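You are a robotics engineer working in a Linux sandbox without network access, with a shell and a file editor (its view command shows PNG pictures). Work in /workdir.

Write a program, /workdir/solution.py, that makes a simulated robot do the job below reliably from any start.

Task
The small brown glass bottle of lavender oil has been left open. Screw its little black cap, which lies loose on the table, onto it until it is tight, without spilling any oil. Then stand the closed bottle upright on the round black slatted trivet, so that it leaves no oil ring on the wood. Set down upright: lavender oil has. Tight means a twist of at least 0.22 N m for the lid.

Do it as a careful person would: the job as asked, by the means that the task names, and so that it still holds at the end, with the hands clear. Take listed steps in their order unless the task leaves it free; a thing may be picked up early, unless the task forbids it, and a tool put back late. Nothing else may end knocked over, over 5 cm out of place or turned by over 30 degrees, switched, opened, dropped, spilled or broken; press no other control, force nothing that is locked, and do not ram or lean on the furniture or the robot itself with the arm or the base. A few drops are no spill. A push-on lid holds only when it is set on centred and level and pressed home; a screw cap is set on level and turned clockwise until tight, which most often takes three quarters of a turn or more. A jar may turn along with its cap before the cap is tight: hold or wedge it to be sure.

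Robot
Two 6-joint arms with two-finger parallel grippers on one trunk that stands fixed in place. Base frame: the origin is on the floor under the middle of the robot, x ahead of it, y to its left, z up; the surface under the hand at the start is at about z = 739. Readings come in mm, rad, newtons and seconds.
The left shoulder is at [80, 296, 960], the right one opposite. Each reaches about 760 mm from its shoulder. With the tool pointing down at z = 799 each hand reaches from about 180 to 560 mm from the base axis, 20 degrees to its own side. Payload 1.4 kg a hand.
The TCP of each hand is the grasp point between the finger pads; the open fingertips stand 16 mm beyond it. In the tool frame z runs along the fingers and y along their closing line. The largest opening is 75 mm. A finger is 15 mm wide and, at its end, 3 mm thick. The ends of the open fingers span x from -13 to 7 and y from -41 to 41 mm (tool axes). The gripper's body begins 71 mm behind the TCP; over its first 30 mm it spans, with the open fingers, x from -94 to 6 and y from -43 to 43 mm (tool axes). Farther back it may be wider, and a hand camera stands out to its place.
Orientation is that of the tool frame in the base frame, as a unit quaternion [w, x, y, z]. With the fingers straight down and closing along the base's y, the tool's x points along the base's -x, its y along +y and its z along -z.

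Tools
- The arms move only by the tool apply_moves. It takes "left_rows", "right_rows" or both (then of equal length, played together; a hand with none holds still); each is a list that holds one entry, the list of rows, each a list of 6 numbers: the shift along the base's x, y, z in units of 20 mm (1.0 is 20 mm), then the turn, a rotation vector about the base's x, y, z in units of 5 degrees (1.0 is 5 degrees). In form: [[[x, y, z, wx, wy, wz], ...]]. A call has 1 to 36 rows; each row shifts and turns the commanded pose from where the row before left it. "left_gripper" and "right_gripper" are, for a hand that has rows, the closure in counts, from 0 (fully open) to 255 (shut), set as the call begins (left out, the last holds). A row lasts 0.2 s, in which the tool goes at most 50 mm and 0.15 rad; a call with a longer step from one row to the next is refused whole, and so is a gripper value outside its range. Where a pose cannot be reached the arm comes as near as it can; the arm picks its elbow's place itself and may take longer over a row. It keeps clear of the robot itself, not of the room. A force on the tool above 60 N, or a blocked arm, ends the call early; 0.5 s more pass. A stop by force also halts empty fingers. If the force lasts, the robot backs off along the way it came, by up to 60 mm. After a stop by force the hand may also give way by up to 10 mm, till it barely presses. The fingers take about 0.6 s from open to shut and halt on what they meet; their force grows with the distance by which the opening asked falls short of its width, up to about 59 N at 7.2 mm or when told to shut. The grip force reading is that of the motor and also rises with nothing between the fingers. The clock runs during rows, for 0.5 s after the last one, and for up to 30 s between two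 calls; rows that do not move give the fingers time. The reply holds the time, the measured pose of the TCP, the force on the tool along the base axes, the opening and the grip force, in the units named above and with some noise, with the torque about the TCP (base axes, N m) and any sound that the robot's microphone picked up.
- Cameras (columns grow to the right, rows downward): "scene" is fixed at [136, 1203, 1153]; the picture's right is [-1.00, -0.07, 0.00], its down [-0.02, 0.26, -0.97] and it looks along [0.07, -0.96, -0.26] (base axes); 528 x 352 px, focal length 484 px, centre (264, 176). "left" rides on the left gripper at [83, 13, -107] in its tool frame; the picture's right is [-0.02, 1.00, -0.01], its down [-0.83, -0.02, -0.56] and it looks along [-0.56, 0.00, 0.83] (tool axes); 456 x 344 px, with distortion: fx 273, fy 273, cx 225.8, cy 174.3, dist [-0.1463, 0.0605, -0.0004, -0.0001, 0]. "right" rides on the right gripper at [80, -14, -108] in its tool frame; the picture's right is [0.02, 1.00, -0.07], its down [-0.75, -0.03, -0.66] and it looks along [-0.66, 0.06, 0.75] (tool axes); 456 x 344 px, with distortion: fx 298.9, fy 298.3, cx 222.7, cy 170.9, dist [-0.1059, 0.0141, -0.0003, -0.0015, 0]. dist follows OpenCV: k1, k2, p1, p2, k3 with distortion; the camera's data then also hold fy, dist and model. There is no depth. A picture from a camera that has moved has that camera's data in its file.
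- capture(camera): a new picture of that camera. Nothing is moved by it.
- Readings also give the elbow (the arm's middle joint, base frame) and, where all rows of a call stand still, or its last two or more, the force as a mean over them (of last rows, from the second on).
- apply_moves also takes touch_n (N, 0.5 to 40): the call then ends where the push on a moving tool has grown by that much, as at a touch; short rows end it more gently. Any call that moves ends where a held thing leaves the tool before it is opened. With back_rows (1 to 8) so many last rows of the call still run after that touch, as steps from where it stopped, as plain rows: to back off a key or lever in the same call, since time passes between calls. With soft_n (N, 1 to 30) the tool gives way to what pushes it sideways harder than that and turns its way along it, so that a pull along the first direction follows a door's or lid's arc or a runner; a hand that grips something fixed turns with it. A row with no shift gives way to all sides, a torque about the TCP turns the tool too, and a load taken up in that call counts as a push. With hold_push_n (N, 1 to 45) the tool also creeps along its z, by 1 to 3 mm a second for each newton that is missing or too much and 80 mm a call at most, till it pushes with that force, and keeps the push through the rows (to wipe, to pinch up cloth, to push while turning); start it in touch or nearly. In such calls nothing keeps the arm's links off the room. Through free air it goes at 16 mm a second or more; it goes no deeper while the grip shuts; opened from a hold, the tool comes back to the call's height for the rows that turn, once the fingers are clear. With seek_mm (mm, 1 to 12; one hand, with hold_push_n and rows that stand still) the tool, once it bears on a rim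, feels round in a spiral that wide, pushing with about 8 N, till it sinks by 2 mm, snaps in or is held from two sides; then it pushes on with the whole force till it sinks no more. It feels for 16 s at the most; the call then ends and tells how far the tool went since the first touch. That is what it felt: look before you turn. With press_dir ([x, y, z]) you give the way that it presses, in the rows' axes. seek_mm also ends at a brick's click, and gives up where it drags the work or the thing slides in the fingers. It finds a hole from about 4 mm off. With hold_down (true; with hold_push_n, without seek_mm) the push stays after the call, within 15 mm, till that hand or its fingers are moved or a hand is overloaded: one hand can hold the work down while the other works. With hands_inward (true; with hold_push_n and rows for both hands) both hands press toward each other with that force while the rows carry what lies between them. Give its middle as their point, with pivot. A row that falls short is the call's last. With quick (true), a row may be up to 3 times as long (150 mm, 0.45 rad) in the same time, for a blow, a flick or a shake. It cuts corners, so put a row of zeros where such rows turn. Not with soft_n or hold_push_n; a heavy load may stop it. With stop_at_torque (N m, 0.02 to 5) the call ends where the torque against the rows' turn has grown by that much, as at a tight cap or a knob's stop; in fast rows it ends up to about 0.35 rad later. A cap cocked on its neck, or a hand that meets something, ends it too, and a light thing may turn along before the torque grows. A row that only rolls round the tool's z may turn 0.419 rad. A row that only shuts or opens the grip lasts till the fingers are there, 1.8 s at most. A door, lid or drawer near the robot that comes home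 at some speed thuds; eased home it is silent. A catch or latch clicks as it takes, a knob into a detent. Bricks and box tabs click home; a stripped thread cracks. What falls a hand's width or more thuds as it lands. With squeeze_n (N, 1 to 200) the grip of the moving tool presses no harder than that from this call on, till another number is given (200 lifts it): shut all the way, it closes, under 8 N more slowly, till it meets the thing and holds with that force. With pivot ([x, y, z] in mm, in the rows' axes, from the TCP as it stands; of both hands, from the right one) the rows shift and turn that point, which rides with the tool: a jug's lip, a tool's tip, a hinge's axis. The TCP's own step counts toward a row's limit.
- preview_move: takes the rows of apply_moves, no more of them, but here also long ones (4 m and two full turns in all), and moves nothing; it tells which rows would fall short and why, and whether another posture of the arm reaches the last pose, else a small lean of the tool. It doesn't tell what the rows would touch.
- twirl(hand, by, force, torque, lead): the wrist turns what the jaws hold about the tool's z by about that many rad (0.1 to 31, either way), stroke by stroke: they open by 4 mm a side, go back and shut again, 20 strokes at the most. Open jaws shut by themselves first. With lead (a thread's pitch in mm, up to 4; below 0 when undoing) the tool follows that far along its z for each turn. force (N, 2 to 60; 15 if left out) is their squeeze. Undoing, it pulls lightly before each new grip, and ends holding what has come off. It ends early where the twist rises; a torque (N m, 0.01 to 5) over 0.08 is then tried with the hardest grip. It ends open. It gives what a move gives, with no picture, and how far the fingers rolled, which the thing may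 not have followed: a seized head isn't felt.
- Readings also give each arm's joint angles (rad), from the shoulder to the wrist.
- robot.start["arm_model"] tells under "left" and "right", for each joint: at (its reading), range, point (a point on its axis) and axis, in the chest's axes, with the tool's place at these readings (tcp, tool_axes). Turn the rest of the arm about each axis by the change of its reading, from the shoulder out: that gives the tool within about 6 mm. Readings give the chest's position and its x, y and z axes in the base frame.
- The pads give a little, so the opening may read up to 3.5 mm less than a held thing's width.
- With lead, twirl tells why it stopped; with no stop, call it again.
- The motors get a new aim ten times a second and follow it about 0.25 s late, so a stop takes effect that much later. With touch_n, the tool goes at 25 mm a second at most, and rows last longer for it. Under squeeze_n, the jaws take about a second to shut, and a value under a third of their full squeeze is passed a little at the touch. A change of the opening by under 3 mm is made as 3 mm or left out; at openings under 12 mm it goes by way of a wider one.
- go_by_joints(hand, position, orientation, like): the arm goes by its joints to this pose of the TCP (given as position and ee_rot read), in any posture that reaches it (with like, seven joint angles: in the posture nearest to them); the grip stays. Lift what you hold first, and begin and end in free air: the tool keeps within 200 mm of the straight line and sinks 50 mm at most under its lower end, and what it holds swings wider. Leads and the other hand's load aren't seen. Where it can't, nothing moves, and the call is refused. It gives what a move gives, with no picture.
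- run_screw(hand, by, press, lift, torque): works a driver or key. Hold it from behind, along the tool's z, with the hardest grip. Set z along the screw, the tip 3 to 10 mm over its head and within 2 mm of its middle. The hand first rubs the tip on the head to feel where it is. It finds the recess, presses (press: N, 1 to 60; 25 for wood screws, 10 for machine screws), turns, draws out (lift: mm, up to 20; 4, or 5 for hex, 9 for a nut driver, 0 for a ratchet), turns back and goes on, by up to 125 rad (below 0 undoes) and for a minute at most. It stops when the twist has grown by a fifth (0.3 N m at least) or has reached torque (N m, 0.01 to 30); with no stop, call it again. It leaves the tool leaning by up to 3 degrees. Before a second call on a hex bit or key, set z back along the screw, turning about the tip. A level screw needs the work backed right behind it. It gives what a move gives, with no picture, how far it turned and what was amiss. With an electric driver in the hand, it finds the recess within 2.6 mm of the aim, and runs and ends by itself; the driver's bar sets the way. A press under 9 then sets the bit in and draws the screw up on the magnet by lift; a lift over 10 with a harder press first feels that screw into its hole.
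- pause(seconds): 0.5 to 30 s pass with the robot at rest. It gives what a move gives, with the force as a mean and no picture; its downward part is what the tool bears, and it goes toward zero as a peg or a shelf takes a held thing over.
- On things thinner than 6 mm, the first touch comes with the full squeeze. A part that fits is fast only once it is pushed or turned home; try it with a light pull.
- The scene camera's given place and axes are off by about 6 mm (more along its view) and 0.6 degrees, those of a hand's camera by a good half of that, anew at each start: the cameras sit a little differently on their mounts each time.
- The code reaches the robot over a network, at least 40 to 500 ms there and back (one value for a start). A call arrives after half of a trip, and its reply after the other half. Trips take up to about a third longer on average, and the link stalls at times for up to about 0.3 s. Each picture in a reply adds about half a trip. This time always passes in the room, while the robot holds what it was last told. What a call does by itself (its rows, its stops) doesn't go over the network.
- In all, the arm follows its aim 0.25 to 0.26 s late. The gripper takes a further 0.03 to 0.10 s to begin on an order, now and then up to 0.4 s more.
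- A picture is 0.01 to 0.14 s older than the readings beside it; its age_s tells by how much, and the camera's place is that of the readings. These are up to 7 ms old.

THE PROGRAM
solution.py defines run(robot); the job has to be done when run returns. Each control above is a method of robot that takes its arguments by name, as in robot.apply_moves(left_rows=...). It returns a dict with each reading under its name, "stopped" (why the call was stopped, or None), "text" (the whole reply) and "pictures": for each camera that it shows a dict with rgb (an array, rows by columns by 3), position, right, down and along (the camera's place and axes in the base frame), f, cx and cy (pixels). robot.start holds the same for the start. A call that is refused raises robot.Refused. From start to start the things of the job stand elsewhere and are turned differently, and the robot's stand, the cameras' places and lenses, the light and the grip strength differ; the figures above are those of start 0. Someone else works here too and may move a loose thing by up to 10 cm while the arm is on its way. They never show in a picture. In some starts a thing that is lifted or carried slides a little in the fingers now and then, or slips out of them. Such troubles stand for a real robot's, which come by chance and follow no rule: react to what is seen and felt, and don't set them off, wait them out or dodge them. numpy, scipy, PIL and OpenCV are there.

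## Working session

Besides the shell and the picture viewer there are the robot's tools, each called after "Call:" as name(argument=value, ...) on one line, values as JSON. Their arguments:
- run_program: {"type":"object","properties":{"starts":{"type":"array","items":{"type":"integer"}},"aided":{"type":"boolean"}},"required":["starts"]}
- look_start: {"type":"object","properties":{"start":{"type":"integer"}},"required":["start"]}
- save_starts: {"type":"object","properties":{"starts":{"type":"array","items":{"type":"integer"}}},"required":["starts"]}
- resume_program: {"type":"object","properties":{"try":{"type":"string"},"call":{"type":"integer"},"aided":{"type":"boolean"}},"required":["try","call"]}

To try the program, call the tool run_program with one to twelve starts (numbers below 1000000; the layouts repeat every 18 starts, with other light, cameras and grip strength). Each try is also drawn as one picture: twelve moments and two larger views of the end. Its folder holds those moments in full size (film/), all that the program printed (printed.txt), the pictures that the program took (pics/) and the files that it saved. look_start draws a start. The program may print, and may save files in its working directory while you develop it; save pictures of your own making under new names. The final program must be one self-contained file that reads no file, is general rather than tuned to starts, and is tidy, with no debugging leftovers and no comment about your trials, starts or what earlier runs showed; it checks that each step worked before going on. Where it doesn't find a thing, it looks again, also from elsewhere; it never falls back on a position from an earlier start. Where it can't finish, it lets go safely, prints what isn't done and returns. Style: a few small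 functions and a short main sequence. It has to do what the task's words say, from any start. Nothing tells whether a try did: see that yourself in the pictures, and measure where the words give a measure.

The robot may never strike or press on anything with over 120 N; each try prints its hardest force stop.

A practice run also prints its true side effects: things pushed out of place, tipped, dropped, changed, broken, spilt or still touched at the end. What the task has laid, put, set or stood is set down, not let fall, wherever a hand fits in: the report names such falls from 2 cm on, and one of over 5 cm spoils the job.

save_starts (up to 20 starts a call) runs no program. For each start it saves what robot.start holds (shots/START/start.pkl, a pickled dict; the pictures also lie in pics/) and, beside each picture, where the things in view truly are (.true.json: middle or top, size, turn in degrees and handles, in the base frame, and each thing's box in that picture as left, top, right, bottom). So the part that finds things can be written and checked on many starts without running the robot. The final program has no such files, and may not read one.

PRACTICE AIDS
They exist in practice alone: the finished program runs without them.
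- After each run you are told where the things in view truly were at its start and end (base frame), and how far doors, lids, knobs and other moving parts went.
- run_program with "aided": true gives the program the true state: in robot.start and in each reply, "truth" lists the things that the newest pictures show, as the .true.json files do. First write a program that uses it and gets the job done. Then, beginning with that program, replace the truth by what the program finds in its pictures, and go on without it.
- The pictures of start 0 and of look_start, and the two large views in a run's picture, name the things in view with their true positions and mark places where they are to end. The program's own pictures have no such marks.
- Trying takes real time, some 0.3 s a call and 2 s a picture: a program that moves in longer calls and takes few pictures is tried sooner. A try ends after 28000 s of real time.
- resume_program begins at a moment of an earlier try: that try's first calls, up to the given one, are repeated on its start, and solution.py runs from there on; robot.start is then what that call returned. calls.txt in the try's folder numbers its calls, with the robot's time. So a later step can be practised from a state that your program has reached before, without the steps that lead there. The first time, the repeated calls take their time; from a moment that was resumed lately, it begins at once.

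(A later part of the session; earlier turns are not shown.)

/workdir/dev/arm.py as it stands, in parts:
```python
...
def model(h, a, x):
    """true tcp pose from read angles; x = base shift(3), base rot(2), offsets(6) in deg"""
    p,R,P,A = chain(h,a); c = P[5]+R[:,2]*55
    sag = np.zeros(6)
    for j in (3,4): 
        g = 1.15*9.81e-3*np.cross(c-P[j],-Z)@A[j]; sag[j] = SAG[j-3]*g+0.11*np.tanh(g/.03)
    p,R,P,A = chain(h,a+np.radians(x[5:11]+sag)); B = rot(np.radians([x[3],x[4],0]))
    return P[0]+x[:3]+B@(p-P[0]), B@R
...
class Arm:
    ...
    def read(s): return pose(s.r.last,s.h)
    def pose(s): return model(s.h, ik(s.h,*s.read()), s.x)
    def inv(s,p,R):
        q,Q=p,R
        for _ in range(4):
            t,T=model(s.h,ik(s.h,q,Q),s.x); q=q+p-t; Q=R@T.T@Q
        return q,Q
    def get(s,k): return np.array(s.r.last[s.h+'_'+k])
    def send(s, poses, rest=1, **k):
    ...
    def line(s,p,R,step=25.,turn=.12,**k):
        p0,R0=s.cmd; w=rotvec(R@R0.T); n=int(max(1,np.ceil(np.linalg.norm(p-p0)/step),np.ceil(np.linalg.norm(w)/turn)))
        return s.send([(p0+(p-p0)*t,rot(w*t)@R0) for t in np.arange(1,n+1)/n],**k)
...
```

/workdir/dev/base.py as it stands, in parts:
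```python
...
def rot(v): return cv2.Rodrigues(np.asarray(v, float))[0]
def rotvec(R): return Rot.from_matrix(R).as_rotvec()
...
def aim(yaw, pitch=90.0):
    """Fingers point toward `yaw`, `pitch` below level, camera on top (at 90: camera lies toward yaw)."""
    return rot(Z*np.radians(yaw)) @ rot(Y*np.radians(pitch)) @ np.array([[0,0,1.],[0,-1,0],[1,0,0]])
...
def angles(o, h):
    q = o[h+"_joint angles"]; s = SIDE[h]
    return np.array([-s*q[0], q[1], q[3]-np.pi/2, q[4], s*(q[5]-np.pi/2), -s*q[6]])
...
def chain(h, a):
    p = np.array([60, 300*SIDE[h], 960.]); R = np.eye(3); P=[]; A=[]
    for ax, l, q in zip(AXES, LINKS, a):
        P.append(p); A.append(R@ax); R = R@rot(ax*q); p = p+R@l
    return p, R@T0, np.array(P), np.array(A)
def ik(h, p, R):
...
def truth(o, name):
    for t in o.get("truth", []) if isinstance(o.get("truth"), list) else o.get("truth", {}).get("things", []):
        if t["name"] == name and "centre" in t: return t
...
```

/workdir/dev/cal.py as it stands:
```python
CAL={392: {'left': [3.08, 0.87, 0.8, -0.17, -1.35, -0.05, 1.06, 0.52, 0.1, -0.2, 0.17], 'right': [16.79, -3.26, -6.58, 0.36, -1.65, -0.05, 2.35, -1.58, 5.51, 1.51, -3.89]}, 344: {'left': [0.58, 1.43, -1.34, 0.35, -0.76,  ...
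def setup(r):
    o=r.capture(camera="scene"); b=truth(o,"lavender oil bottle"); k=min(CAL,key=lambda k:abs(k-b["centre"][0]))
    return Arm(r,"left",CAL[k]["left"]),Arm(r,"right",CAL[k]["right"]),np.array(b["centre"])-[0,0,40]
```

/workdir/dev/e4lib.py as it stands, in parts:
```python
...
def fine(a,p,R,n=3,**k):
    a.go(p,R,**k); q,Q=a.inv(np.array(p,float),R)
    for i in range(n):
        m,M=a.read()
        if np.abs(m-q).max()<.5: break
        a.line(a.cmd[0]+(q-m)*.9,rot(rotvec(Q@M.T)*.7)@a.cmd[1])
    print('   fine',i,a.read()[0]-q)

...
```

Call:
resume_program(try="012_start21", call=28, aided=true)

```text
start 21: the program ran to its end; ended at 131 s after 39 calls; force stops 0; side effects: lavender oil is still touched; lavender oil/cap is still touched; picture: runs/014_start21/film.png
truly, at the start (base frame, mm): lavender oil bottle middle [392.0, -47.0, 776.0], turned -150.0 degrees; trivet top [301.0, 231.0, 754.0], turned -135.0 degrees; lid middle [251.0, -67.0, 745.0], turned 63.0 degrees; trivet middle [301.0, 231.0, 745.0], turned -135.0 degrees; wooden spoon middle [598.0, -272.0, 899.0], turned -139.0 degrees; small cooking pot middle [555.0, -283.0, 848.0], turned 97.0 degrees; double hot plate plug middle [588.0, 77.0, 789.0], turned 7.0 degrees; double hot plate cord middle [562.0, -44.0, 746.0]
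truly, at the end (base frame, mm): lavender oil bottle middle [388.0, -56.0, 777.0], turned -152.0 degrees; trivet top [301.0, 231.0, 754.0], turned -135.0 degrees; lid middle [388.0, -57.0, 814.0], turned 52.0 degrees; double hot plate cord middle [562.0, -44.0, 746.0]; double hot plate plug middle [588.0, 77.0, 789.0], turned 7.0 degrees; trivet middle [301.0, 231.0, 745.0], turned -135.0 degrees; double hot plate middle [591.0, -422.0, 769.0], turned 104.0 degrees
start 31.8 [ 1.  1. 54.] [395.0, -49.0, 776.0] 0 0 [2.1 0.5 0.7] [394.4 -36.9 840.6]
   fine 2 [ 0.69  0.34 -2.56]
near 36.0 [ 2.  1. 49.] [395.0, -49.0, 776.0] 0 0 [0.6 1.5 0. ] [396.6 -37.6 836. ]
!! right None ['the right tool went since the first touch: [-0.4, -1.0, 0.3]']
seek 54.3 [ 1.  0. 50.] [394.0, -48.0, 776.0] 0 4 [ 5.5  0.9 12. ] [395.  -38.  832.7]
up 56.1 [ 1.  0. 50.] [394.0, -48.0, 776.0] 0 3 [-4.4 -2.3  3.7] [393.8 -38.8 835. ]
   fine 2 [ 0.06 -1.61 -8.52]
near 60.1 [ 0.  0. 38.] [392.0, -51.0, 780.0] 1 1 [-4.5 -2.4 -0.2] [390.1 -40.  828.6]
!! right None ['the right tool went since the first touch: [-2.3, -1.7, 0.1]']
seek 79.2 [ 0. -1. 37.] [390.0, -50.0, 777.0] 1 2 [ 5.2  2.8 11.3] [388.9 -42.3 821.6]
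up 81.0 [ 0. -1. 37.] [388.0, -52.0, 777.0] 1 1 [-0.3  0.6  3.7] [386.1 -44.3 823.4]
   fine 2 [-0.13 -2.67 -5.41]
near 85.0 [-1.  0. 40.] [388.0, -58.0, 782.0] 1 1 [ 5.   4.5 -2.3] [386.1 -50.  832.6]
!! right None ['the right tool went since the first touch: [-0.8, -0.8, -0.2]']
seek 104.3 [-1. -1. 37.] [388.0, -56.0, 777.0] 2 3 [ 4.8  3.3 11.4] [385.9 -50.2 821.5]
up 106.2 [-1. -1. 37.] [388.0, -56.0, 777.0] 2 3 [3.9 4.8 3.2] [385.6 -50.7 823.6]
   fine 2 [-1.89 -3.82 -8.11]
near 110.2 [-1. -1. 43.] [389.0, -57.0, 777.0] 2 2 [ 2.7  4.  -1.7] [388.1 -50.2 830.3]
!! right None ['the right tool went since the first touch: [-0.5, -0.7, -0.3]']
seek 129.3 [ 0. -1. 37.] [388.0, -56.0, 777.0] 2 3 [ 5.4  4.4 11.8] [387.7 -50.5 821.3]
up 131.2 [ 0. -1. 37.] [388.0, -56.0, 777.0] 2 3 [1.3 3.1 4.3] [386.9 -51.2 823.5]
```

```bash
cd /workdir && cat runs/014_start21/printed.txt | cut -c1-400 | head -12
```

```text
start 31.8 [ 1.  1. 54.] [395.0, -49.0, 776.0] 0 0 [2.1 0.5 0.7] [394.4 -36.9 840.6]
   fine 2 [ 0.69  0.34 -2.56]
near 36.0 [ 2.  1. 49.] [395.0, -49.0, 776.0] 0 0 [0.6 1.5 0. ] [396.6 -37.6 836. ]
!! right None ['the right tool went since the first touch: [-0.4, -1.0, 0.3]']
seek 54.3 [ 1.  0. 50.] [394.0, -48.0, 776.0] 0 4 [ 5.5  0.9 12. ] [395.  -38.  832.7]
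up 56.1 [ 1.  0. 50.] [394.0, -48.0, 776.0] 0 3 [-4.4 -2.3  3.7] [393.8 -38.8 835. ]
   fine 2 [ 0.06 -1.61 -8.52]
near 60.1 [ 0.  0. 38.] [392.0, -51.0, 780.0] 1 1 [-4.5 -2.4 -0.2] [390.1 -40.  828.6]
!! right None ['the right tool went since the first touch: [-2.3, -1.7, 0.1]']
seek 79.2 [ 0. -1. 37.] [390.0, -50.0, 777.0] 1 2 [ 5.2  2.8 11.3] [388.9 -42.3 821.6]
up 81.0 [ 0. -1. 37.] [388.0, -52.0, 777.0] 1 1 [-0.3  0.6  3.7] [386.1 -44.3 823.4]
   fine 2 [-0.13 -2.67 -5.41]
```

```bash
cd /workdir
cat > dev/e5.py <<'E'
def rel(r,R,tag):
    o=r.capture(camera="right"); B=truth(o,"lavender oil bottle"); C=truth(o,"lid"); print(tag,rot(-Z*np.radians(160))@(np.array(C['centre'])-B['centre']),B['centre'],B['tilt'],C.get('tilt'),R.get('force')); return B,C
def main(r):
    r.pause(seconds=.5)
    L,R,b=setup(r)
    B,C=rel(r,R,'start'); Q=aim(160,55); f=rot(Z*np.radians(160))@X; s=np.cross(Z,f)
    R.line(R.cmd[0]+[0,0,10],R.cmd[1])
    for off in [(0,0),(0,3),(3,-3),(-3,-2),(0,4.5)]:
        B,C=rel(r,R,'up'); p,T=R.pose(); g=T.T@(np.array(C['centre'])-p)
        c=np.array(B['centre'])+f*(off[0]-5)+s*off[1]+Z*54
        fine(R,c-Q@g,Q); B,C=rel(r,R,'near')
        def mv(d,dp=0,**k):
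            p,T=R.cmd; T2=rot(s*np.radians(dp))@T; R.line(p+T@g-T2@g+d,T2,**k)
        mv(-Z*14,step=3); rel(r,R,' down')
        mv(f*7,step=2); rel(r,R,' fwd')
        mv(f*7,step=2); rel(r,R,' fwd')
        mv(Z*3,15,step=2,turn=.05); rel(r,R,' level')
        mv(Z*28-f*7,step=5)
E
cat dev/base.py dev/vis0.py dev/arm.py dev/cal.py dev/e4lib.py dev/e5.py > solution.py
```

```text
(no output)
```

Call:
resume_program(try="012_start21", call=28, aided=true)

```text
start 21: the program ran to its end; ended at 33 s after 5 calls; force stops 0; side effects: lavender oil is still touched; lavender oil/cap is still touched; picture: runs/015_start21/film.png
truly, at the start (base frame, mm): lavender oil bottle middle [392.0, -47.0, 776.0], turned -150.0 degrees; trivet top [301.0, 231.0, 754.0], turned -135.0 degrees; lid middle [251.0, -67.0, 745.0], turned 63.0 degrees; trivet middle [301.0, 231.0, 745.0], turned -135.0 degrees; wooden spoon middle [598.0, -272.0, 899.0], turned -139.0 degrees; small cooking pot middle [555.0, -283.0, 848.0], turned 97.0 degrees; double hot plate plug middle [588.0, 77.0, 789.0], turned 7.0 degrees; double hot plate cord middle [562.0, -44.0, 746.0]
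truly, at the end (base frame, mm): lavender oil bottle middle [395.0, -49.0, 776.0], turned -150.0 degrees; trivet top [301.0, 231.0, 754.0], turned -135.0 degrees; lid middle [392.0, -50.0, 832.0], turned 53.0 degrees; double hot plate cord middle [562.0, -44.0, 746.0]; double hot plate plug middle [588.0, 77.0, 789.0], turned 7.0 degrees; small cooking pot middle [555.0, -283.0, 848.0], turned 97.0 degrees; trivet middle [301.0, 231.0, 745.0], turned -135.0 degrees; double hot plate middle [591.0, -422.0, 769.0], turned 104.0 degrees
start [-0.6  -1.28 54.  ] [395.0, -49.0, 776.0] 0 0 [2.1 0.5 0.7]
up [ 2.48  1.97 56.  ] [395.0, -49.0, 776.0] 0 1 [-1.6 -0.9 -1.4]
 B,C=rel(r,R,'near')
    ~~~~^^^^^^^^^^^
  File "solution.py", line 169, in fine
    a.go(p,R,**k); q,Q=a.inv(np.array(p,float),R)
    ~~~~^^^^^^^^^
  File "solution.py", line 149, in go
    q,Q=s.inv(np.array(p,float),R); o=s.line(q,Q,**k); want=ik(s.h,q,Q)
        ~~~~~^^^^^^^^^^^^^^^^^^^^^
  File "solution.py", line 130, in inv
    t,T=model(s.h,ik(s.h,q,Q),s.x); q=q+p-t; Q=R@T.T@Q
        ~~~~~^^^^^^^^^^^^^^^^^^^^^
  File "solution.py", line 115, in model
    p,R,P,A = chain(h,a); c = P[5]+R[:,2]*55
              ~~~~~^^^^^
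  File "solution.py", line 45, in chain
    for ax, l, q in zip(AXES, LINKS, a):
                    ~~~^^^^^^^^^^^^^^^^
TypeError: 'NoneType' object is not iterable
```

```bash
cd /workdir && cat runs/015_start21/printed.txt | cut -c1-400 | head -10
```

```text
start [-0.6  -1.28 54.  ] [395.0, -49.0, 776.0] 0 0 [2.1 0.5 0.7]
up [ 2.48  1.97 56.  ] [395.0, -49.0, 776.0] 0 1 [-1.6 -0.9 -1.4]
 B,C=rel(r,R,'near')
    ~~~~^^^^^^^^^^^
  File "solution.py", line 169, in fine
    a.go(p,R,**k); q,Q=a.inv(np.array(p,float),R)
    ~~~~^^^^^^^^^
  File "solution.py", line 149, in go
    q,Q=s.inv(np.array(p,float),R); o=s.line(q,Q,**k); want=ik(s.h,q,Q)
        ~~~~~^^^^^^^^^^^^^^^^^^^^^
```

```bash
cd /workdir && cat > dev/e5.py <<'E'
def rel(r,R,tag):
    o=r.capture(camera="right"); B=truth(o,"lavender oil bottle"); C=truth(o,"lid"); print(tag,(rot(Z*np.radians(20))@(np.array(C['centre'])-B['centre'])).round(1),B['centre'],B['tilt'],C.get('tilt'),R.get('force')); return B,C
def main(r):
    r.pause(seconds=.5)
    L,R,b=setup(r)
    B,C=rel(r,R,'start'); Q=aim(160,85); f=-rot(Z*np.radians(160))@X; s=np.cross(Z,f)
    R.line(R.cmd[0]+[0,0,15],R.cmd[1])
    for off in [(0,0),(0,3),(3,-3),(-3,-2),(0,4.5)]:
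        B,C=rel(r,R,'up'); p,T=R.pose(); g=T.T@(np.array(C['centre'])-p)
        c=np.array(B['centre'])+f*(off[0]-7.3)+s*off[1]+Z*55
        fine(R,c-Q@g,Q); B,C=rel(r,R,'near')
        def mv(d,dp=0,**k):
            p,T=R.cmd; T2=rot(s*np.radians(dp))@T; R.line(p+T@g-T2@g+d,T2,**k)
        mv(-Z*14,step=3); rel(r,R,' down')
        mv(f*7,step=2); rel(r,R,' fwd')
        mv(f*7,step=2); rel(r,R,' fwd')
        mv(Z*3,15,step=2,turn=.05); rel(r,R,' level')
        mv(Z*28-f*7,step=5)
E
cat dev/base.py dev/vis0.py dev/arm.py dev/cal.py dev/e4lib.py dev/e5.py > solution.py
```

```text
(no output)
```

Call:
resume_program(try="012_start21", call=28, aided=true)

```text
start 21: the program ran to its end; ended at 102 s after 79 calls; force stops 0; side effects: lavender oil is still touched; lavender oil/cap is still touched; picture: runs/016_start21/film.png
truly, at the start (base frame, mm): lavender oil bottle middle [392.0, -47.0, 776.0], turned -150.0 degrees; trivet top [301.0, 231.0, 754.0], turned -135.0 degrees; lid middle [251.0, -67.0, 745.0], turned 63.0 degrees; trivet middle [301.0, 231.0, 745.0], turned -135.0 degrees; wooden spoon middle [598.0, -272.0, 899.0], turned -139.0 degrees; small cooking pot middle [555.0, -283.0, 848.0], turned 97.0 degrees; double hot plate plug middle [588.0, 77.0, 789.0], turned 7.0 degrees; double hot plate cord middle [562.0, -44.0, 746.0]
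truly, at the end (base frame, mm): lavender oil bottle middle [394.0, -49.0, 777.0], turned -151.0 degrees; trivet top [301.0, 231.0, 754.0], turned -135.0 degrees; lid middle [393.0, -38.0, 851.0], turned 52.0 degrees; double hot plate cord middle [562.0, -44.0, 746.0]; double hot plate plug middle [588.0, 77.0, 789.0], turned 7.0 degrees; trivet middle [301.0, 231.0, 745.0], turned -135.0 degrees; small cooking pot middle [555.0, -283.0, 848.0], turned 97.0 degrees; double hot plate middle [591.0, -422.0, 769.0], turned 104.0 degrees
start [ 0.6  1.3 54. ] [395.0, -49.0, 776.0] 0 0 [2.1 0.5 0.7]
up [-3.1 -3.2 59. ] [395.0, -49.0, 776.0] 0 1 [-1.2 -0.6 -1.9]
   fine 2 [2.69 0.58 4.3 ]
near [-2.9  2.1 57. ] [394.0, -49.0, 778.0] 1 16 [ 4.5  2.7 -2.1]
 down [-1.1  6.  51. ] [394.0, -49.0, 778.0] 1 16 [2.2 1.2 0.4]
 fwd [ 1.4  7.9 53. ] [394.0, -49.0, 778.0] 1 17 [-4.7 -2.5  0.2]
 fwd [ 8.6  8.5 53. ] [394.0, -49.0, 778.0] 1 17 [-4.2 -2.2  0.1]
 level [ 8.5 11.6 61. ] [394.0, -49.0, 778.0] 1 3 [-3.  -0.6  0.3]
up [ 3.   6.4 78. ] [394.0, -49.0, 778.0] 1 1 [-1.3 -1.9 -2.2]
   fine 2 [-0.47 -1.48 -1.8 ]
near [-5.7  1.1 54. ] [394.0, -49.0, 777.0] 1 15 [-0.2 -1.6 -3.2]
 down [-3.9  5.  51. ] [394.0, -49.0, 777.0] 1 16 [2.5 0.  1.7]
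 fwd [-1.5  6.9 52. ] [394.0, -49.0, 777.0] 1 16 [-3.7 -2.4  0.3]
 fwd [ 2.   9.2 52. ] [394.0, -49.0, 777.0] 1 16 [-5.2 -3.6 -0.8]
 level [ 3.2 11.8 58. ] [394.0, -49.0, 777.0] 1 2 [-6.2 -2.  -0.4]
up [-2.1  5.6 74. ] [394.0, -49.0, 777.0] 1 0 [-0.5  0.  -1.4]
   fine 2 [-0.87  0.36 -0.29]
near [-4.4 -2.6 55. ] [394.0, -49.0, 777.0] 0 15 [-1.  -0.8 -1.3]
 down [-2.6  1.2 51. ] [394.0, -49.0, 777.0] 0 16 [1.7 0.5 1.8]
 fwd [-2.6  1.2 50. ] [394.0, -49.0, 777.0] 0 16 [-5.1 -3.2 -0.7]
 fwd [-2.2  0.3 50. ] [395.0, -49.0, 777.0] 0 15 [-5.6 -2.4 -0.3]
 level [ 8.1  4.  57. ] [395.0, -49.0, 777.0] 0 2 [-9.4 -3.8 -1. ]
up [ 3.5 -0.9 74. ] [395.0, -49.0, 777.0] 0 1 [-0.6 -0.4 -1.7]
   fine 2 [ 0.28 -2.68 -2.27]
near [-6.8 -4.6 52. ] [394.0, -49.0, 777.0] 0 15 [ 2.9 -0.5 -2.9]
 down [-5.7  1.1 48. ] [394.0, -49.0, 777.0] 1 16 [3.4 1.2 0.5]
 fwd [-5.7  1.1 48. ] [394.0, -49.0, 777.0] 1 16 [-4.6 -2.5 -1.1]
 fwd [ 0.2  5.4 53. ] [394.0, -49.0, 777.0] 1 16 [-4.3 -1.9 -0.1]
 level [ 1.   8.9 59. ] [394.0, -49.0, 777.0] 1 2 [-7.  -2.6 -0.4]
up [-3.6  4.  76. ] [394.0, -49.0, 777.0] 1 1 [ 1.9  0.2 -2.1]
   fine 2 [ 0.73 -2.03  0.33]
near [-4.2  2.7 54. ] [393.0, -49.0, 778.0] 1 15 [-2.4 -3.5 -3.1]
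 down [-1.8  7.9 53. ] [394.0, -49.0, 778.0] 1 16 [ 2.9 -1.5  2.1]
 fwd [-1.8  7.9 52. ] [394.0, -49.0, 777.0] 1 16 [-4.4 -2.8 -0.3]
 fwd [-0.6 10.4 51. ] [394.0, -49.0, 777.0] 1 15 [-4.7 -2.7 -0.1]
 level [-0.1 14.9 58. ] [394.0, -49.0, 777.0] 1 2 [-6.9 -2.1  0.4]
```

```bash
cd /workdir && cat > dev/e6.py <<'E'
def main(r):
    r.pause(seconds=.5)
    L,R,b=setup(r)
    R.line(R.cmd[0]+[0,-20,50],R.cmd[1])
    a0=ik('right',*R.cmd)
    def go(ds,rest=0):
        R.send([chain('right',a0+np.radians(d))[:2] for d in ds],rest=rest)
        print(np.round(ds[-1],2)[0],np.degrees(ik('right',*R.read())-a0),np.degrees(angles(r.last,'right')-a0),R.read()[0],R.get('force'))
    one=np.ones(6)
    for v in list(np.arange(0,2.1,.25))+list(np.arange(1.75,-2.1,-.25))+list(np.arange(-1.75,1,.25)): go([one*v])
    D=np.array([.3,.8,.9,.6,.4,.4])
    for A in (1,1.5,2.2):
        for s in (1,-1):
            print('dither',A,s); go([one*2*s]); go([one*s,0*one]+[D*A*(-1)**i for i in range(10)]+[0*one])
E
cat dev/base.py dev/vis0.py dev/arm.py dev/cal.py dev/e4lib.py dev/e6.py > solution.py
```

```text
(no output)
```

Call:
resume_program(try="012_start21", call=28, aided=true)

```text
start 21: the program ran to its end; ended at 79 s after 49 calls; force stops 0; side effects: lavender oil is still touched; lavender oil/cap is still touched; picture: runs/017_start21/film.png
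truly, at the start (base frame, mm): lavender oil bottle middle [392.0, -47.0, 776.0], turned -150.0 degrees; trivet top [301.0, 231.0, 754.0], turned -135.0 degrees; lid middle [251.0, -67.0, 745.0], turned 63.0 degrees; trivet middle [301.0, 231.0, 745.0], turned -135.0 degrees; wooden spoon middle [598.0, -272.0, 899.0], turned -139.0 degrees; small cooking pot middle [555.0, -283.0, 848.0], turned 97.0 degrees; double hot plate plug middle [588.0, 77.0, 789.0], turned 7.0 degrees; double hot plate cord middle [562.0, -44.0, 746.0]
truly, at the end (base frame, mm): lavender oil bottle middle [395.0, -49.0, 776.0], turned -150.0 degrees; trivet top [301.0, 231.0, 754.0], turned -135.0 degrees; lid middle [374.0, -56.0, 868.0], turned 53.0 degrees; double hot plate cord middle [562.0, -44.0, 746.0]; double hot plate plug middle [588.0, 77.0, 789.0], turned 7.0 degrees; trivet middle [301.0, 231.0, 745.0], turned -135.0 degrees; small cooking pot middle [555.0, -283.0, 848.0], turned 97.0 degrees; double hot plate middle [591.0, -422.0, 769.0], turned 104.0 degrees
6.2] [-3.5 -2.1  0.1]
-0.5 [-0.59 -1.17  0.5  -1.31 -0.31 -1.06] [-0.54 -1.1   0.38 -1.17 -0.32 -1.09] [400.8 -60.  895. ] [3.2 1.3 1.7]
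-0.25 [-0.42 -0.86  1.08 -1.1  -0.11 -0.56] [-0.37 -0.93  1.24 -1.34 -0.15 -0.46] [396.8 -59.7 891.5] [-5.8 -3.2 -0.5]
0.0 [-0.13 -0.43  0.96 -0.53  0.06 -0.36] [-0.14 -0.3   0.78 -0.37  0.08 -0.35] [393.5 -58.4 889.9] [-5.  -3.3 -1.4]
0.25 [ 0.31 -0.28  1.01 -0.34  0.05 -0.09] [ 0.26 -0.3   1.18 -0.42  0.08 -0.06] [390.7 -56.2 888.9] [2.3 0.8 1. ]
0.5 [ 0.48 -0.17  1.5  -0.19  0.59  0.33] [ 0.54 -0.24  1.52 -0.25  0.54  0.34] [387.1 -54.8 887.5] [-5.1 -2.4  0.4]
0.75 [ 0.68 -0.03  1.49 -0.17  0.75  0.38] [ 0.66 -0.02  1.52 -0.25  0.77  0.34] [385.9 -53.3 886.8] [-1.  -2.1  1.1]
dither 1 1
2.0 [1.97 1.31 2.71 0.1  1.96 1.85] [1.92 1.3  2.72 0.15 1.97 1.83] [372.4 -45.8 876.2] [-0.2 -0.5  1.7]
0.0 [ 0.11 -0.19  1.24 -0.67  0.3  -0.05] [ 0.03 -0.13  1.24 -0.65  0.37 -0.06] [391.5 -56.6 887.5] [-8.3 -3.4 -1. ]
dither 1 -1
-2.0 [-1.76 -1.2  -0.35 -2.44 -1.32 -1.77] [-1.75 -1.22 -0.37 -2.43 -1.35 -1.78] [413.7 -66.8 895.8] [-4.5 -2.1 -2.1]
0.0 [ 0.08 -0.08  0.82 -0.29  0.37  0.01] [ 0.03 -0.13  0.95 -0.37  0.37 -0.06] [391.7 -56.5 888.6] [-3.3 -3.1 -0.5]
dither 1.5 1
2.0 [1.89 1.21 2.97 0.32 2.24 1.71] [1.92 1.07 3.13 0.15 2.26 1.72] [370.8 -46.5 876.7] [-6.4 -3.4  0.2]
0.0 [-0.02 -0.27  0.99 -0.7   0.39 -0.28] [ 0.03 -0.3   1.18 -0.82  0.37 -0.29] [393.  -56.7 888.9] [2.1 1.  0.3]
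dither 1.5 -1
-2.0 [-1.8  -1.34 -0.23 -2.9  -1.24 -1.75] [-1.75 -1.33 -0.25 -2.83 -1.35 -1.78] [415.1 -66.2 896. ] [ 4.8  2.3 -0.8]
0.0 [ 0.07 -0.03  0.83 -0.44  0.13 -0.08] [ 0.03 -0.02  0.83 -0.42  0.25 -0.17] [392.4 -57.  887.8] [-5.6 -2.4 -1. ]
dither 2.2 1
2.0 [1.97 1.08 2.73 0.05 2.08 1.99] [1.92 1.19 2.67 0.15 2.14 1.95] [372.7 -45.2 877.7] [5.  1.8 1.1]
                   ~~^^^^^^^^^^^^^^^^^^^^^^^^^^^^^^^^^^^^^^^^^^^^^^^^^^^^^^^^
  File "solution.py", line 200, in go
    R.send([chain('right',a0+np.radians(d))[:2] for d in ds],rest=rest)
    ~~~~~~^^^^^^^^^^^^^^^^^^^^^^^^^^^^^^^^^^^^^^^^^^^^^^^^^^^^^^^^^^^^^
  File "solution.py", line 140, in send
    o=s.r.apply_moves(**{s.h+'_rows':[rows[j:j+36]]},**k)
  File "solution.py", line 18, in f
    o = getattr(s.r, n)(**k); s.log.append((n, k, o))
           ~~~~~~~~~~~~^^
Refused: row 4 steps farther than a row can; nothing moved
```

```bash
cd /workdir && cat runs/017_start21/printed.txt | cut -c1-400 | head -40
```

```text
0.0 [ 0.29  0.71  1.64 -1.05  0.38  0.26] [ 0.37  0.79  1.52 -0.94  0.37  0.34] [389.4 -55.8 879.8] [ 0.9  0.8 -1.5]
0.25 [ 0.4   0.85  1.35 -0.48  0.41  0.2 ] [ 0.43  0.79  1.52 -0.65  0.48  0.34] [387.9 -55.6 880.6] [ 0.5 -0.6 -0.9]
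0.5 [ 0.57  0.64  1.95 -0.37  0.71  0.3 ] [ 0.54  0.67  1.87 -0.25  0.65  0.34] [384.5 -55.  880.6] [-1.9 -1.6 -1.2]
0.75 [0.69 0.85 1.6  0.19 0.93 0.36] [ 0.66  0.67  1.87 -0.02  0.94  0.34] [383.  -54.2 881.3] [ 5.1  1.9 -0.3]
1.0 [ 0.97  0.6   2.06 -0.08  0.99  0.65] [0.95 0.79 1.87 0.04 1.05 0.51] [381.3 -52.5 881.3] [ 3.2  1.2 -1. ]
1.25 [1.12 0.8  2.3  0.1  1.3  1.05] [1.12 0.79 2.27 0.15 1.28 1.03] [378.7 -51.5 879.9] [3.1 2.3 0.4]
1.5 [1.39 0.9  2.56 0.13 1.55 1.14] [1.46 0.9  2.55 0.15 1.57 1.14] [376.1 -50.  878.8] [-7.7 -3.5 -0.5]
1.75 [1.57 0.98 2.72 0.12 1.8  1.27] [1.52 1.07 2.67 0.15 1.86 1.14] [374.4 -48.6 878.1] [3.8 1.3 1.1]
2.0 [1.82 1.32 2.78 0.22 2.1  1.79] [1.86 1.3  2.84 0.15 2.14 1.72] [372.2 -46.7 876.2] [ 0.4 -1.4  0.4]
1.75 [1.71 1.29 2.7  0.03 2.11 1.73] [1.75 1.36 2.67 0.15 2.03 1.72] [373.6 -46.8 876.4] [ 1.4  0.5 -1.4]
1.5 [1.65 1.36 2.56 0.12 2.1  1.67] [1.63 1.36 2.55 0.15 2.03 1.72] [374.  -47.1 876.5] [ 0.9 -0.3  0. ]
1.25 [1.49 1.37 2.34 0.26 2.03 1.16] [1.46 1.3  2.55 0.04 2.03 1.14] [375.  -48.3 877.2] [-4.3 -0.9 -1.9]
1.0 [1.3  1.21 2.17 0.04 1.79 0.93] [1.23 1.3  2.04 0.15 1.74 0.91] [377.6 -49.3 878.1] [ 2.7  1.5 -0.5]
0.75 [1.02 1.31 2.09 0.15 1.65 0.77] [1.06 1.3  2.15 0.04 1.57 0.8 ] [378.7 -51.4 877.7] [-2.3 -0.9 -0.5]
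0.5 [0.79 1.13 1.9  0.01 1.34 0.73] [0.83 1.19 1.75 0.04 1.28 0.74] [381.4 -52.8 878.8] [-1.3 -0.5 -2. ]
0.25 [ 0.54  0.68  1.59 -0.55  0.95  0.53] [ 0.54  0.9   1.35 -0.37  0.94  0.4 ] [386.4 -53.5 881.5] [ 4.2  2.8 -1. ]
0.0 [ 0.42  0.73  1.39 -0.48  0.7   0.45] [ 0.43  0.9   1.24 -0.37  0.65  0.4 ] [387.6 -54.6 881.6] [-0.9  0.  -1.8]
-0.25 [ 0.02  0.3   1.29 -1.01  0.6   0.05] [ 0.03  0.39  1.06 -0.82  0.54  0.05] [392.  -56.1 884. ] [ 0.  -0.4 -2.2]
-0.5 [-0.09  0.26  0.66 -0.92  0.06 -0.44] [-0.14  0.27  0.66 -0.82  0.08 -0.46] [395.  -57.4 885.7] [-1.2  0.1 -1.2]
-0.75 [-0.56  0.12  0.33 -1.    0.08 -0.84] [-0.54  0.1   0.38 -1.05  0.08 -0.75] [398.5 -59.6 887.6] [ 2.1  1.6 -2. ]
-1.0 [-0.71 -0.14 -0.06 -1.2  -0.31 -0.89] [-0.66 -0.13 -0.03 -1.22 -0.32 -0.86] [402.  -60.3 890. ] [ 8.1  4.2 -0.4]
-1.25 [-1.04 -0.4  -0.47 -1.46 -0.37 -1.12] [-1.06 -0.53 -0.25 -1.63 -0.32 -1.15] [406.1 -61.3 892.8] [ 1.1 -0.1 -1. ]
-1.5 [-1.2  -0.73 -0.24 -1.91 -0.8  -1.21] [-1.17 -0.7  -0.25 -1.91 -0.84 -1.26] [408.2 -62.9 893.3] [ 2.4  1.  -1.4]
-1.75 [-1.32 -0.82 -0.69 -1.91 -1.21 -1.25] [-1.35 -0.93 -0.54 -1.91 -1.24 -1.26] [410.9 -63.9 895. ] [-6.9 -2.6 -2.9]
-2.0 [-1.79 -1.34 -0.82 -2.48 -1.21 -1.61] [-1.75 -1.33 -0.77 -2.54 -1.24 -1.66] [415.8 -65.6 898.5] [ 3.2  2.  -0.3]
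-1.75 [-1.58 -1.29 -0.82 -2.38 -1.23 -1.76] [-1.63 -1.45 -0.43 -2.66 -1.12 -1.66] [414.5 -64.7 898.2] [7.9 2.8 0.8]
-1.5 [-1.48 -1.29 -0.59 -2.21 -1.21 -1.7 ] [-1.46 -1.45 -0.43 -2.31 -1.12 -1.66] [412.6 -64.6 897.6] [-0.2 -0.6 -0.2]
-1.25 [-1.32 -1.36 -0.16 -2.21 -1.18 -1.47] [-1.35 -1.33 -0.14 -2.26 -1.12 -1.49] [410.4 -64.1 896.6] [-2.8 -1.3 -0.5]
-1.0 [-0.91 -1.21 -0.3  -1.45 -1.11 -1.26] [-0.95 -1.33 -0.14 -1.57 -1.07 -1.26] [406.4 -62.4 896.9] [-7.8 -4.7 -1.4]
-0.75 [-0.87 -0.95 -0.32 -1.1  -0.53 -1.3 ] [-0.83 -1.1  -0.03 -1.34 -0.55 -1.26] [404.2 -61.4 896.2] [-3.5 -2.1  0.1]
-0.5 [-0.59 -1.17  0.5  -1.31 -0.31 -1.06] [-0.54 -1.1   0.38 -1.17 -0.32 -1.09] [400.8 -60.  895. ] [3.2 1.3 1.7]
-0.25 [-0.42 -0.86  1.08 -1.1  -0.11 -0.56] [-0.37 -0.93  1.24 -1.34 -0.15 -0.46] [396.8 -59.7 891.5] [-5.8 -3.2 -0.5]
0.0 [-0.13 -0.43  0.96 -0.53  0.06 -0.36] [-0.14 -0.3   0.78 -0.37  0.08 -0.35] [393.5 -58.4 889.9] [-5.  -3.3 -1.4]
0.25 [ 0.31 -0.28  1.01 -0.34  0.05 -0.09] [ 0.26 -0.3   1.18 -0.42  0.08 -0.06] [390.7 -56.2 888.9] [2.3 0.8 1. ]
0.5 [ 0.48 -0.17  1.5  -0.19  0.59  0.33] [ 0.54 -0.24  1.52 -0.25  0.54  0.34] [387.1 -54.8 887.5] [-5.1 -2.4  0.4]
0.75 [ 0.68 -0.03  1.49 -0.17  0.75  0.38] [ 0.66 -0.02  1.52 -0.25  0.77  0.34] [385.9 -53.3 886.8] [-1.  -2.1  1.1]
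dither 1 1
2.0 [1.97 1.31 2.71 0.1  1.96 1.85] [1.92 1.3  2.72 0.15 1.97 1.83] [372.4 -45.8 876.2] [-0.2 -0.5  1.7]
0.0 [ 0.11 -0.19  1.24 -0.67  0.3  -0.05] [ 0.03 -0.13  1.24 -0.65  0.37 -0.06] [391.5 -56.6 887.5] [-8.3 -3.4 -1. ]
dither 1 -1
```

```bash
cd /workdir
cat > dev/e7.py <<'E'
D=np.radians([.3,.8,-.9,.6,.4,.4])*1.15
class DArm(Arm):
    def path(s,poses,settle=5,free=True,**k):
        poses=[s.inv(*q) for q in poses]; poses+=poses[-1:]*settle
        P=[chain(s.h,ik(s.h,*q)+D*(-1)**i)[:2] for i,q in enumerate(poses)]+poses[-1:]
        s.send(P,rest=0,**k)
        if free: s.cmd=s.read()
    def at(s): return model(s.h,ik(s.h,*s.cmd),s.x)
    def to(s,c,Q,g,step=5.,turn=.07,**k):
        p,T=s.at(); c0=p+T@g; w=rotvec(Q@T.T); n=int(max(1,np.ceil(np.linalg.norm(c-c0)/step),np.ceil(np.linalg.norm(w)/turn)))
        s.path([(c0+(c-c0)*t-rot(w*t)@T@g,rot(w*t)@T) for t in np.arange(1,n+1)/n],**k)
        p,T=s.pose(); return p+T@g-c
def rel(r,R,tag,e=None):
    o=r.capture(camera="right"); B=truth(o,"lavender oil bottle"); C=truth(o,"lid"); print(tag,(np.array(C['centre'])-B['centre']).round(1),B['centre'],B['tilt'],C.get('tilt'),R.get('force')[2],e if e is None else e.round(1)); return B,C
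def main(r):
    r.pause(seconds=.5)
    L,R,b=setup(r); R.__class__=DArm
    B,C=rel(r,R,'start'); Q=aim(140,70)
    p,T=R.pose(); g=T.T@(np.array(C['centre'])-p); m=np.array(B['centre'])+[0,0,49]
    R.to(m+Z*15,T,g)
    for i in range(3): B,C=rel(r,R,'hover',R.to(m+Z*8,Q,g))
    p,T=R.pose(); g=T.T@(np.array(C['centre'])-p)
    for off in [(3,0),(0,-3),(-3,2),(2,4)]:
        m=np.array(B['centre'])+[*off,49]
        R.to(m+Z*8,Q,g); rel(r,R,'near',R.to(m+Z*3,Q,g))
        e=R.to(m-Z*4,Q,g,step=2,free=False); rel(r,R,' down',e)
        for rad in (2,4,6):
            R.path([(m-Z*4+rad*np.array([np.cos(t),np.sin(t),0])-Q@g,Q) for t in np.linspace(0,2*np.pi,rad*5+4)],settle=0,free=False)
            p,T=R.pose(); e=p+T@g-m; rel(r,R,f' ring{rad}',e)
            if e[2]<-2: break
        R.to(m+Z*15,Q,g,step=3); B,C=rel(r,R,'up')
E
cat dev/base.py dev/vis0.py dev/arm.py dev/cal.py dev/e4lib.py dev/e7.py > solution.py
```

```text
(no output)
```

Call:
resume_program(try="012_start21", call=28, aided=true)

```text
start 21: the program ran to its end; ended at 152 s after 62 calls; force stops 0; side effects: lavender oil is still touched; lavender oil/cap is still touched; picture: runs/018_start21/film.png
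truly, at the start (base frame, mm): lavender oil bottle middle [392.0, -47.0, 776.0], turned -150.0 degrees; trivet top [301.0, 231.0, 754.0], turned -135.0 degrees; lid middle [251.0, -67.0, 745.0], turned 63.0 degrees; trivet middle [301.0, 231.0, 745.0], turned -135.0 degrees; wooden spoon middle [598.0, -272.0, 899.0], turned -139.0 degrees; small cooking pot middle [555.0, -283.0, 848.0], turned 97.0 degrees; double hot plate plug middle [588.0, 77.0, 789.0], turned 7.0 degrees; double hot plate cord middle [562.0, -44.0, 746.0]
truly, at the end (base frame, mm): lavender oil bottle middle [393.0, -50.0, 776.0], turned -151.0 degrees; trivet top [301.0, 231.0, 754.0], turned -135.0 degrees; lid middle [395.0, -48.0, 838.0], turned 33.0 degrees; double hot plate cord middle [562.0, -44.0, 746.0]; double hot plate plug middle [588.0, 77.0, 789.0], turned 7.0 degrees; trivet middle [301.0, 231.0, 745.0], turned -135.0 degrees; double hot plate middle [591.0, -422.0, 769.0], turned 104.0 degrees
start [ 1.  1. 54.] [395.0, -49.0, 776.0] 0 0 0.7 None
hover [-1.  3. 59.] [395.0, -49.0, 776.0] 0 0 -1.0 [-0.3  1.4  3. ]
hover [ 0.  1. 58.] [395.0, -49.0, 776.0] 0 0 0.1 [0.7 0.3 1. ]
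hover [-1.  1. 57.] [395.0, -49.0, 776.0] 0 0 -1.1 [-0.2 -0.4  0. ]
near [ 2.  0. 51.] [395.0, -49.0, 776.0] 0 0 -0.7 [-1.  -0.1 -0.8]
 down [ 5.  1. 50.] [395.0, -49.0, 776.0] 0 0 0.7 [1.7 1.  4.8]
 ring2 [ 5.  1. 49.] [395.0, -49.0, 776.0] 0 0 0.4 [1.2 0.7 0.4]
 ring4 [ 8. -1. 49.] [395.0, -49.0, 776.0] 0 0 0.5 [ 4.6 -0.1  0.3]
 ring6 [12. -1. 50.] [394.0, -49.0, 776.0] 0 1 0.7 [ 7.7 -0.6  0.6]
up [ 5. -1. 64.] [394.0, -49.0, 776.0] 0 0 -0.2 None
near [-1. -4. 52.] [394.0, -49.0, 776.0] 0 0 -1.5 [-1.1 -0.3  0.3]
 down [ 3. -3. 49.] [394.0, -49.0, 776.0] 0 0 0.3 [2.7 0.2 4.3]
 ring2 [ 3. -3. 49.] [394.0, -49.0, 776.0] 0 0 1.5 [3.  0.4 0.2]
 ring4 [ 6. -3. 49.] [394.0, -50.0, 776.0] 0 0 1.4 [6.4 0.6 0.5]
 ring6 [ 7. -5. 49.] [394.0, -50.0, 776.0] 0 0 -0.2 [ 7.  -1.6 -0. ]
up [ 3. -3. 64.] [394.0, -50.0, 776.0] 0 0 -0.6 None
near [-2.  2. 53.] [394.0, -50.0, 776.0] 0 0 -0.9 [0.3 0.3 1.5]
 down [-3.  3. 49.] [394.0, -50.0, 776.0] 0 1 2.1 [0.4 0.7 3.9]
 ring2 [-2.  2. 49.] [394.0, -50.0, 776.0] 0 1 0.1 [0.2 0.8 0.1]
 ring4 [-1.  2. 49.] [393.0, -50.0, 776.0] 0 1 1.3 [ 1.2 -0.2 -0.1]
 ring6 [ 2. -1. 49.] [393.0, -50.0, 776.0] 0 0 0.4 [ 3.6 -1.5  0.2]
up [-2.  0. 60.] [393.0, -50.0, 776.0] 0 0 0.2 None
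near [ 2.  2. 50.] [393.0, -50.0, 776.0] 0 0 -0.4 [-0.6 -1.1 -2.4]
 down [ 3.  3. 49.] [393.0, -50.0, 776.0] 0 0 1.0 [ 0.9 -0.   4. ]
 ring2 [ 4.  4. 49.] [393.0, -50.0, 776.0] 0 0 -0.6 [1.3 1.  0.1]
 ring4 [ 7.  3. 49.] [393.0, -50.0, 776.0] 0 0 0.2 [ 4.7 -0.8  0.2]
 ring6 [ 1.  1. 47.] [393.0, -50.0, 776.0] 0 2 1.4 [-0.2 -2.4 -2.4]
up [ 2.  2. 62.] [393.0, -50.0, 776.0] 0 0 -0.7 None
```

```bash
cd /workdir && python3 - <<'E'
s=open('dev/e7.py').read()
i=s.index('def main(r)')
open('dev/e7lib.py','w').write(s[:i])
E
cat > dev/e7.py <<'E'
def main(r):
    r.pause(seconds=.5)
    L,R,b=setup(r); R.__class__=DArm
    B,C=rel(r,R,'start'); Q=aim(140,70); Q2=aim(140,85); f=-rot(Z*np.radians(140))@X; s=np.cross(Z,f); print(f,s)
    p,T=R.pose(); g=T.T@(np.array(C['centre'])-p); m=np.array(B['centre'])+[0,0,49]
    R.to(m+Z*15,T,g)
    for i in range(2): B,C=rel(r,R,'hover',R.to(m+Z*12,Q,g))
    p,T=R.pose(); g=T.T@(np.array(C['centre'])-p-Z*9)
    for off in [(0,0),(0,3),(3,-3),(-3,-2),(0,5)]:
        m=np.array(B['centre'])+f*off[0]+s*off[1]+Z*40
        R.to(m+Z*12-5*f,Q2,g); rel(r,R,'near',R.to(m+Z*7-5*f,Q2,g))
        rel(r,R,' down',R.to(m-Z*9-5*f,Q2,g,step=2,free=False,settle=2))
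        rel(r,R,' fwd',R.to(m-Z*9+6*f,Q2,g,step=1,free=False,settle=2))
        rel(r,R,' level',R.to(m-Z*9+6*f,Q,g,turn=.03,free=False))
        R.to(m+Z*15,Q,g,step=3); B,C=rel(r,R,'up')
E
cat dev/base.py dev/vis0.py dev/arm.py dev/cal.py dev/e4lib.py dev/e7lib.py dev/e7.py > solution.py
```

```text
(no output)
```

Call:
resume_program(try="012_start21", call=28, aided=true)

```text
start 21: the program ran to its end; ended at 134 s after 63 calls; force stops 0; side effects: lavender oil is still touched; lavender oil/cap is still touched; picture: runs/019_start21/film.png
truly, at the start (base frame, mm): lavender oil bottle middle [392.0, -47.0, 776.0], turned -150.0 degrees; trivet top [301.0, 231.0, 754.0], turned -135.0 degrees; lid middle [251.0, -67.0, 745.0], turned 63.0 degrees; trivet middle [301.0, 231.0, 745.0], turned -135.0 degrees; wooden spoon middle [598.0, -272.0, 899.0], turned -139.0 degrees; small cooking pot middle [555.0, -283.0, 848.0], turned 97.0 degrees; double hot plate plug middle [588.0, 77.0, 789.0], turned 7.0 degrees; double hot plate cord middle [562.0, -44.0, 746.0]
truly, at the end (base frame, mm): lavender oil bottle middle [395.0, -50.0, 776.0], turned -150.0 degrees; trivet top [301.0, 231.0, 754.0], turned -135.0 degrees; lid middle [400.0, -47.0, 840.0], turned 33.0 degrees; double hot plate cord middle [562.0, -44.0, 746.0]; double hot plate plug middle [588.0, 77.0, 789.0], turned 7.0 degrees; trivet middle [301.0, 231.0, 745.0], turned -135.0 degrees; double hot plate middle [591.0, -422.0, 769.0], turned 104.0 degrees
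start [ 1.  1. 54.] [395.0, -49.0, 776.0] 0 0 0.7 None
[ 0.77 -0.64  0.  ] [ 0.64  0.77 -0.  ]
hover [ 0.  3. 63.] [395.0, -49.0, 776.0] 0 0 -0.1 [0.3 1.9 2.5]
hover [ 0.  1. 61.] [395.0, -49.0, 776.0] 0 0 0.3 [0.5 0.2 0.8]
near [-4.  5. 57.] [395.0, -49.0, 776.0] 0 15 0.2 [1.8 1.  0.9]
 down [-4.  6. 49.] [395.0, -49.0, 776.0] 0 15 1.2 [1.4 0.8 8.1]
 fwd [-1.  1. 43.] [395.0, -49.0, 776.0] 0 14 -0.4 [-3.4  2.5  2.2]
 level [ 0.  0. 42.] [396.0, -49.0, 776.0] 0 0 0.3 [-2.6  2.3  1.2]
up [-2.  0. 65.] [396.0, -49.0, 776.0] 0 1 -0.4 None
near [-2.  7. 58.] [396.0, -49.0, 776.0] 0 15 0.4 [2.  0.3 1.7]
 down [-4.  7. 49.] [396.0, -49.0, 776.0] 0 15 4.4 [-0.8  0.7  8.2]
 fwd [-5.  6. 49.] [396.0, -49.0, 776.0] 0 13 2.3 [-8.1  4.7  7.4]
 level [ 0.  0. 37.] [396.0, -49.0, 777.0] 1 1 -1.6 [-5.5 -0.  -2.3]
up [ 1.  2. 59.] [395.0, -50.0, 779.0] 1 0 -0.3 None
near [-5.  0. 58.] [395.0, -50.0, 779.0] 1 15 -0.6 [ 0.5 -1.   1.6]
 down [-4.  2. 48.] [396.0, -49.0, 776.0] 0 15 0.4 [2.7 3.1 4.4]
 fwd [-2.  0. 46.] [396.0, -49.0, 776.0] 0 14 0.9 [-3.2  6.1  2. ]
 level [ 0. -1. 45.] [396.0, -50.0, 777.0] 0 1 0.0 [-2.7  5.9  1.8]
up [-1. -4. 66.] [396.0, -50.0, 776.0] 0 0 -0.9 None
near [-9.  6. 57.] [396.0, -50.0, 776.0] 0 15 -1.0 [0.2 0.5 0.9]
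 down [-8.  6. 48.] [396.0, -50.0, 776.0] 0 15 1.8 [1.1 1.3 7. ]
 fwd [-4.  3. 48.] [396.0, -50.0, 776.0] 0 14 1.5 [-2.4  3.9  6.9]
 level [ 1. -1. 41.] [395.0, -50.0, 776.0] 0 0 -0.1 [-0.7  1.7  0.2]
up [-3.  0. 61.] [395.0, -50.0, 776.0] 0 0 -0.1 None
near [-3.  9. 57.] [395.0, -50.0, 776.0] 0 15 -1.9 [-0.7  0.8  0.9]
 down [-2.  9. 50.] [395.0, -50.0, 776.0] 0 15 1.5 [0.4 0.4 8.9]
 fwd [-1.  8. 50.] [395.0, -50.0, 776.0] 0 13 3.1 [-5.8  4.8  9. ]
 level [ 8.  2. 49.] [395.0, -50.0, 776.0] 0 1 2.6 [0.8 2.  8.1]
up [ 5.  3. 64.] [395.0, -50.0, 776.0] 0 0 -0.8 None
```

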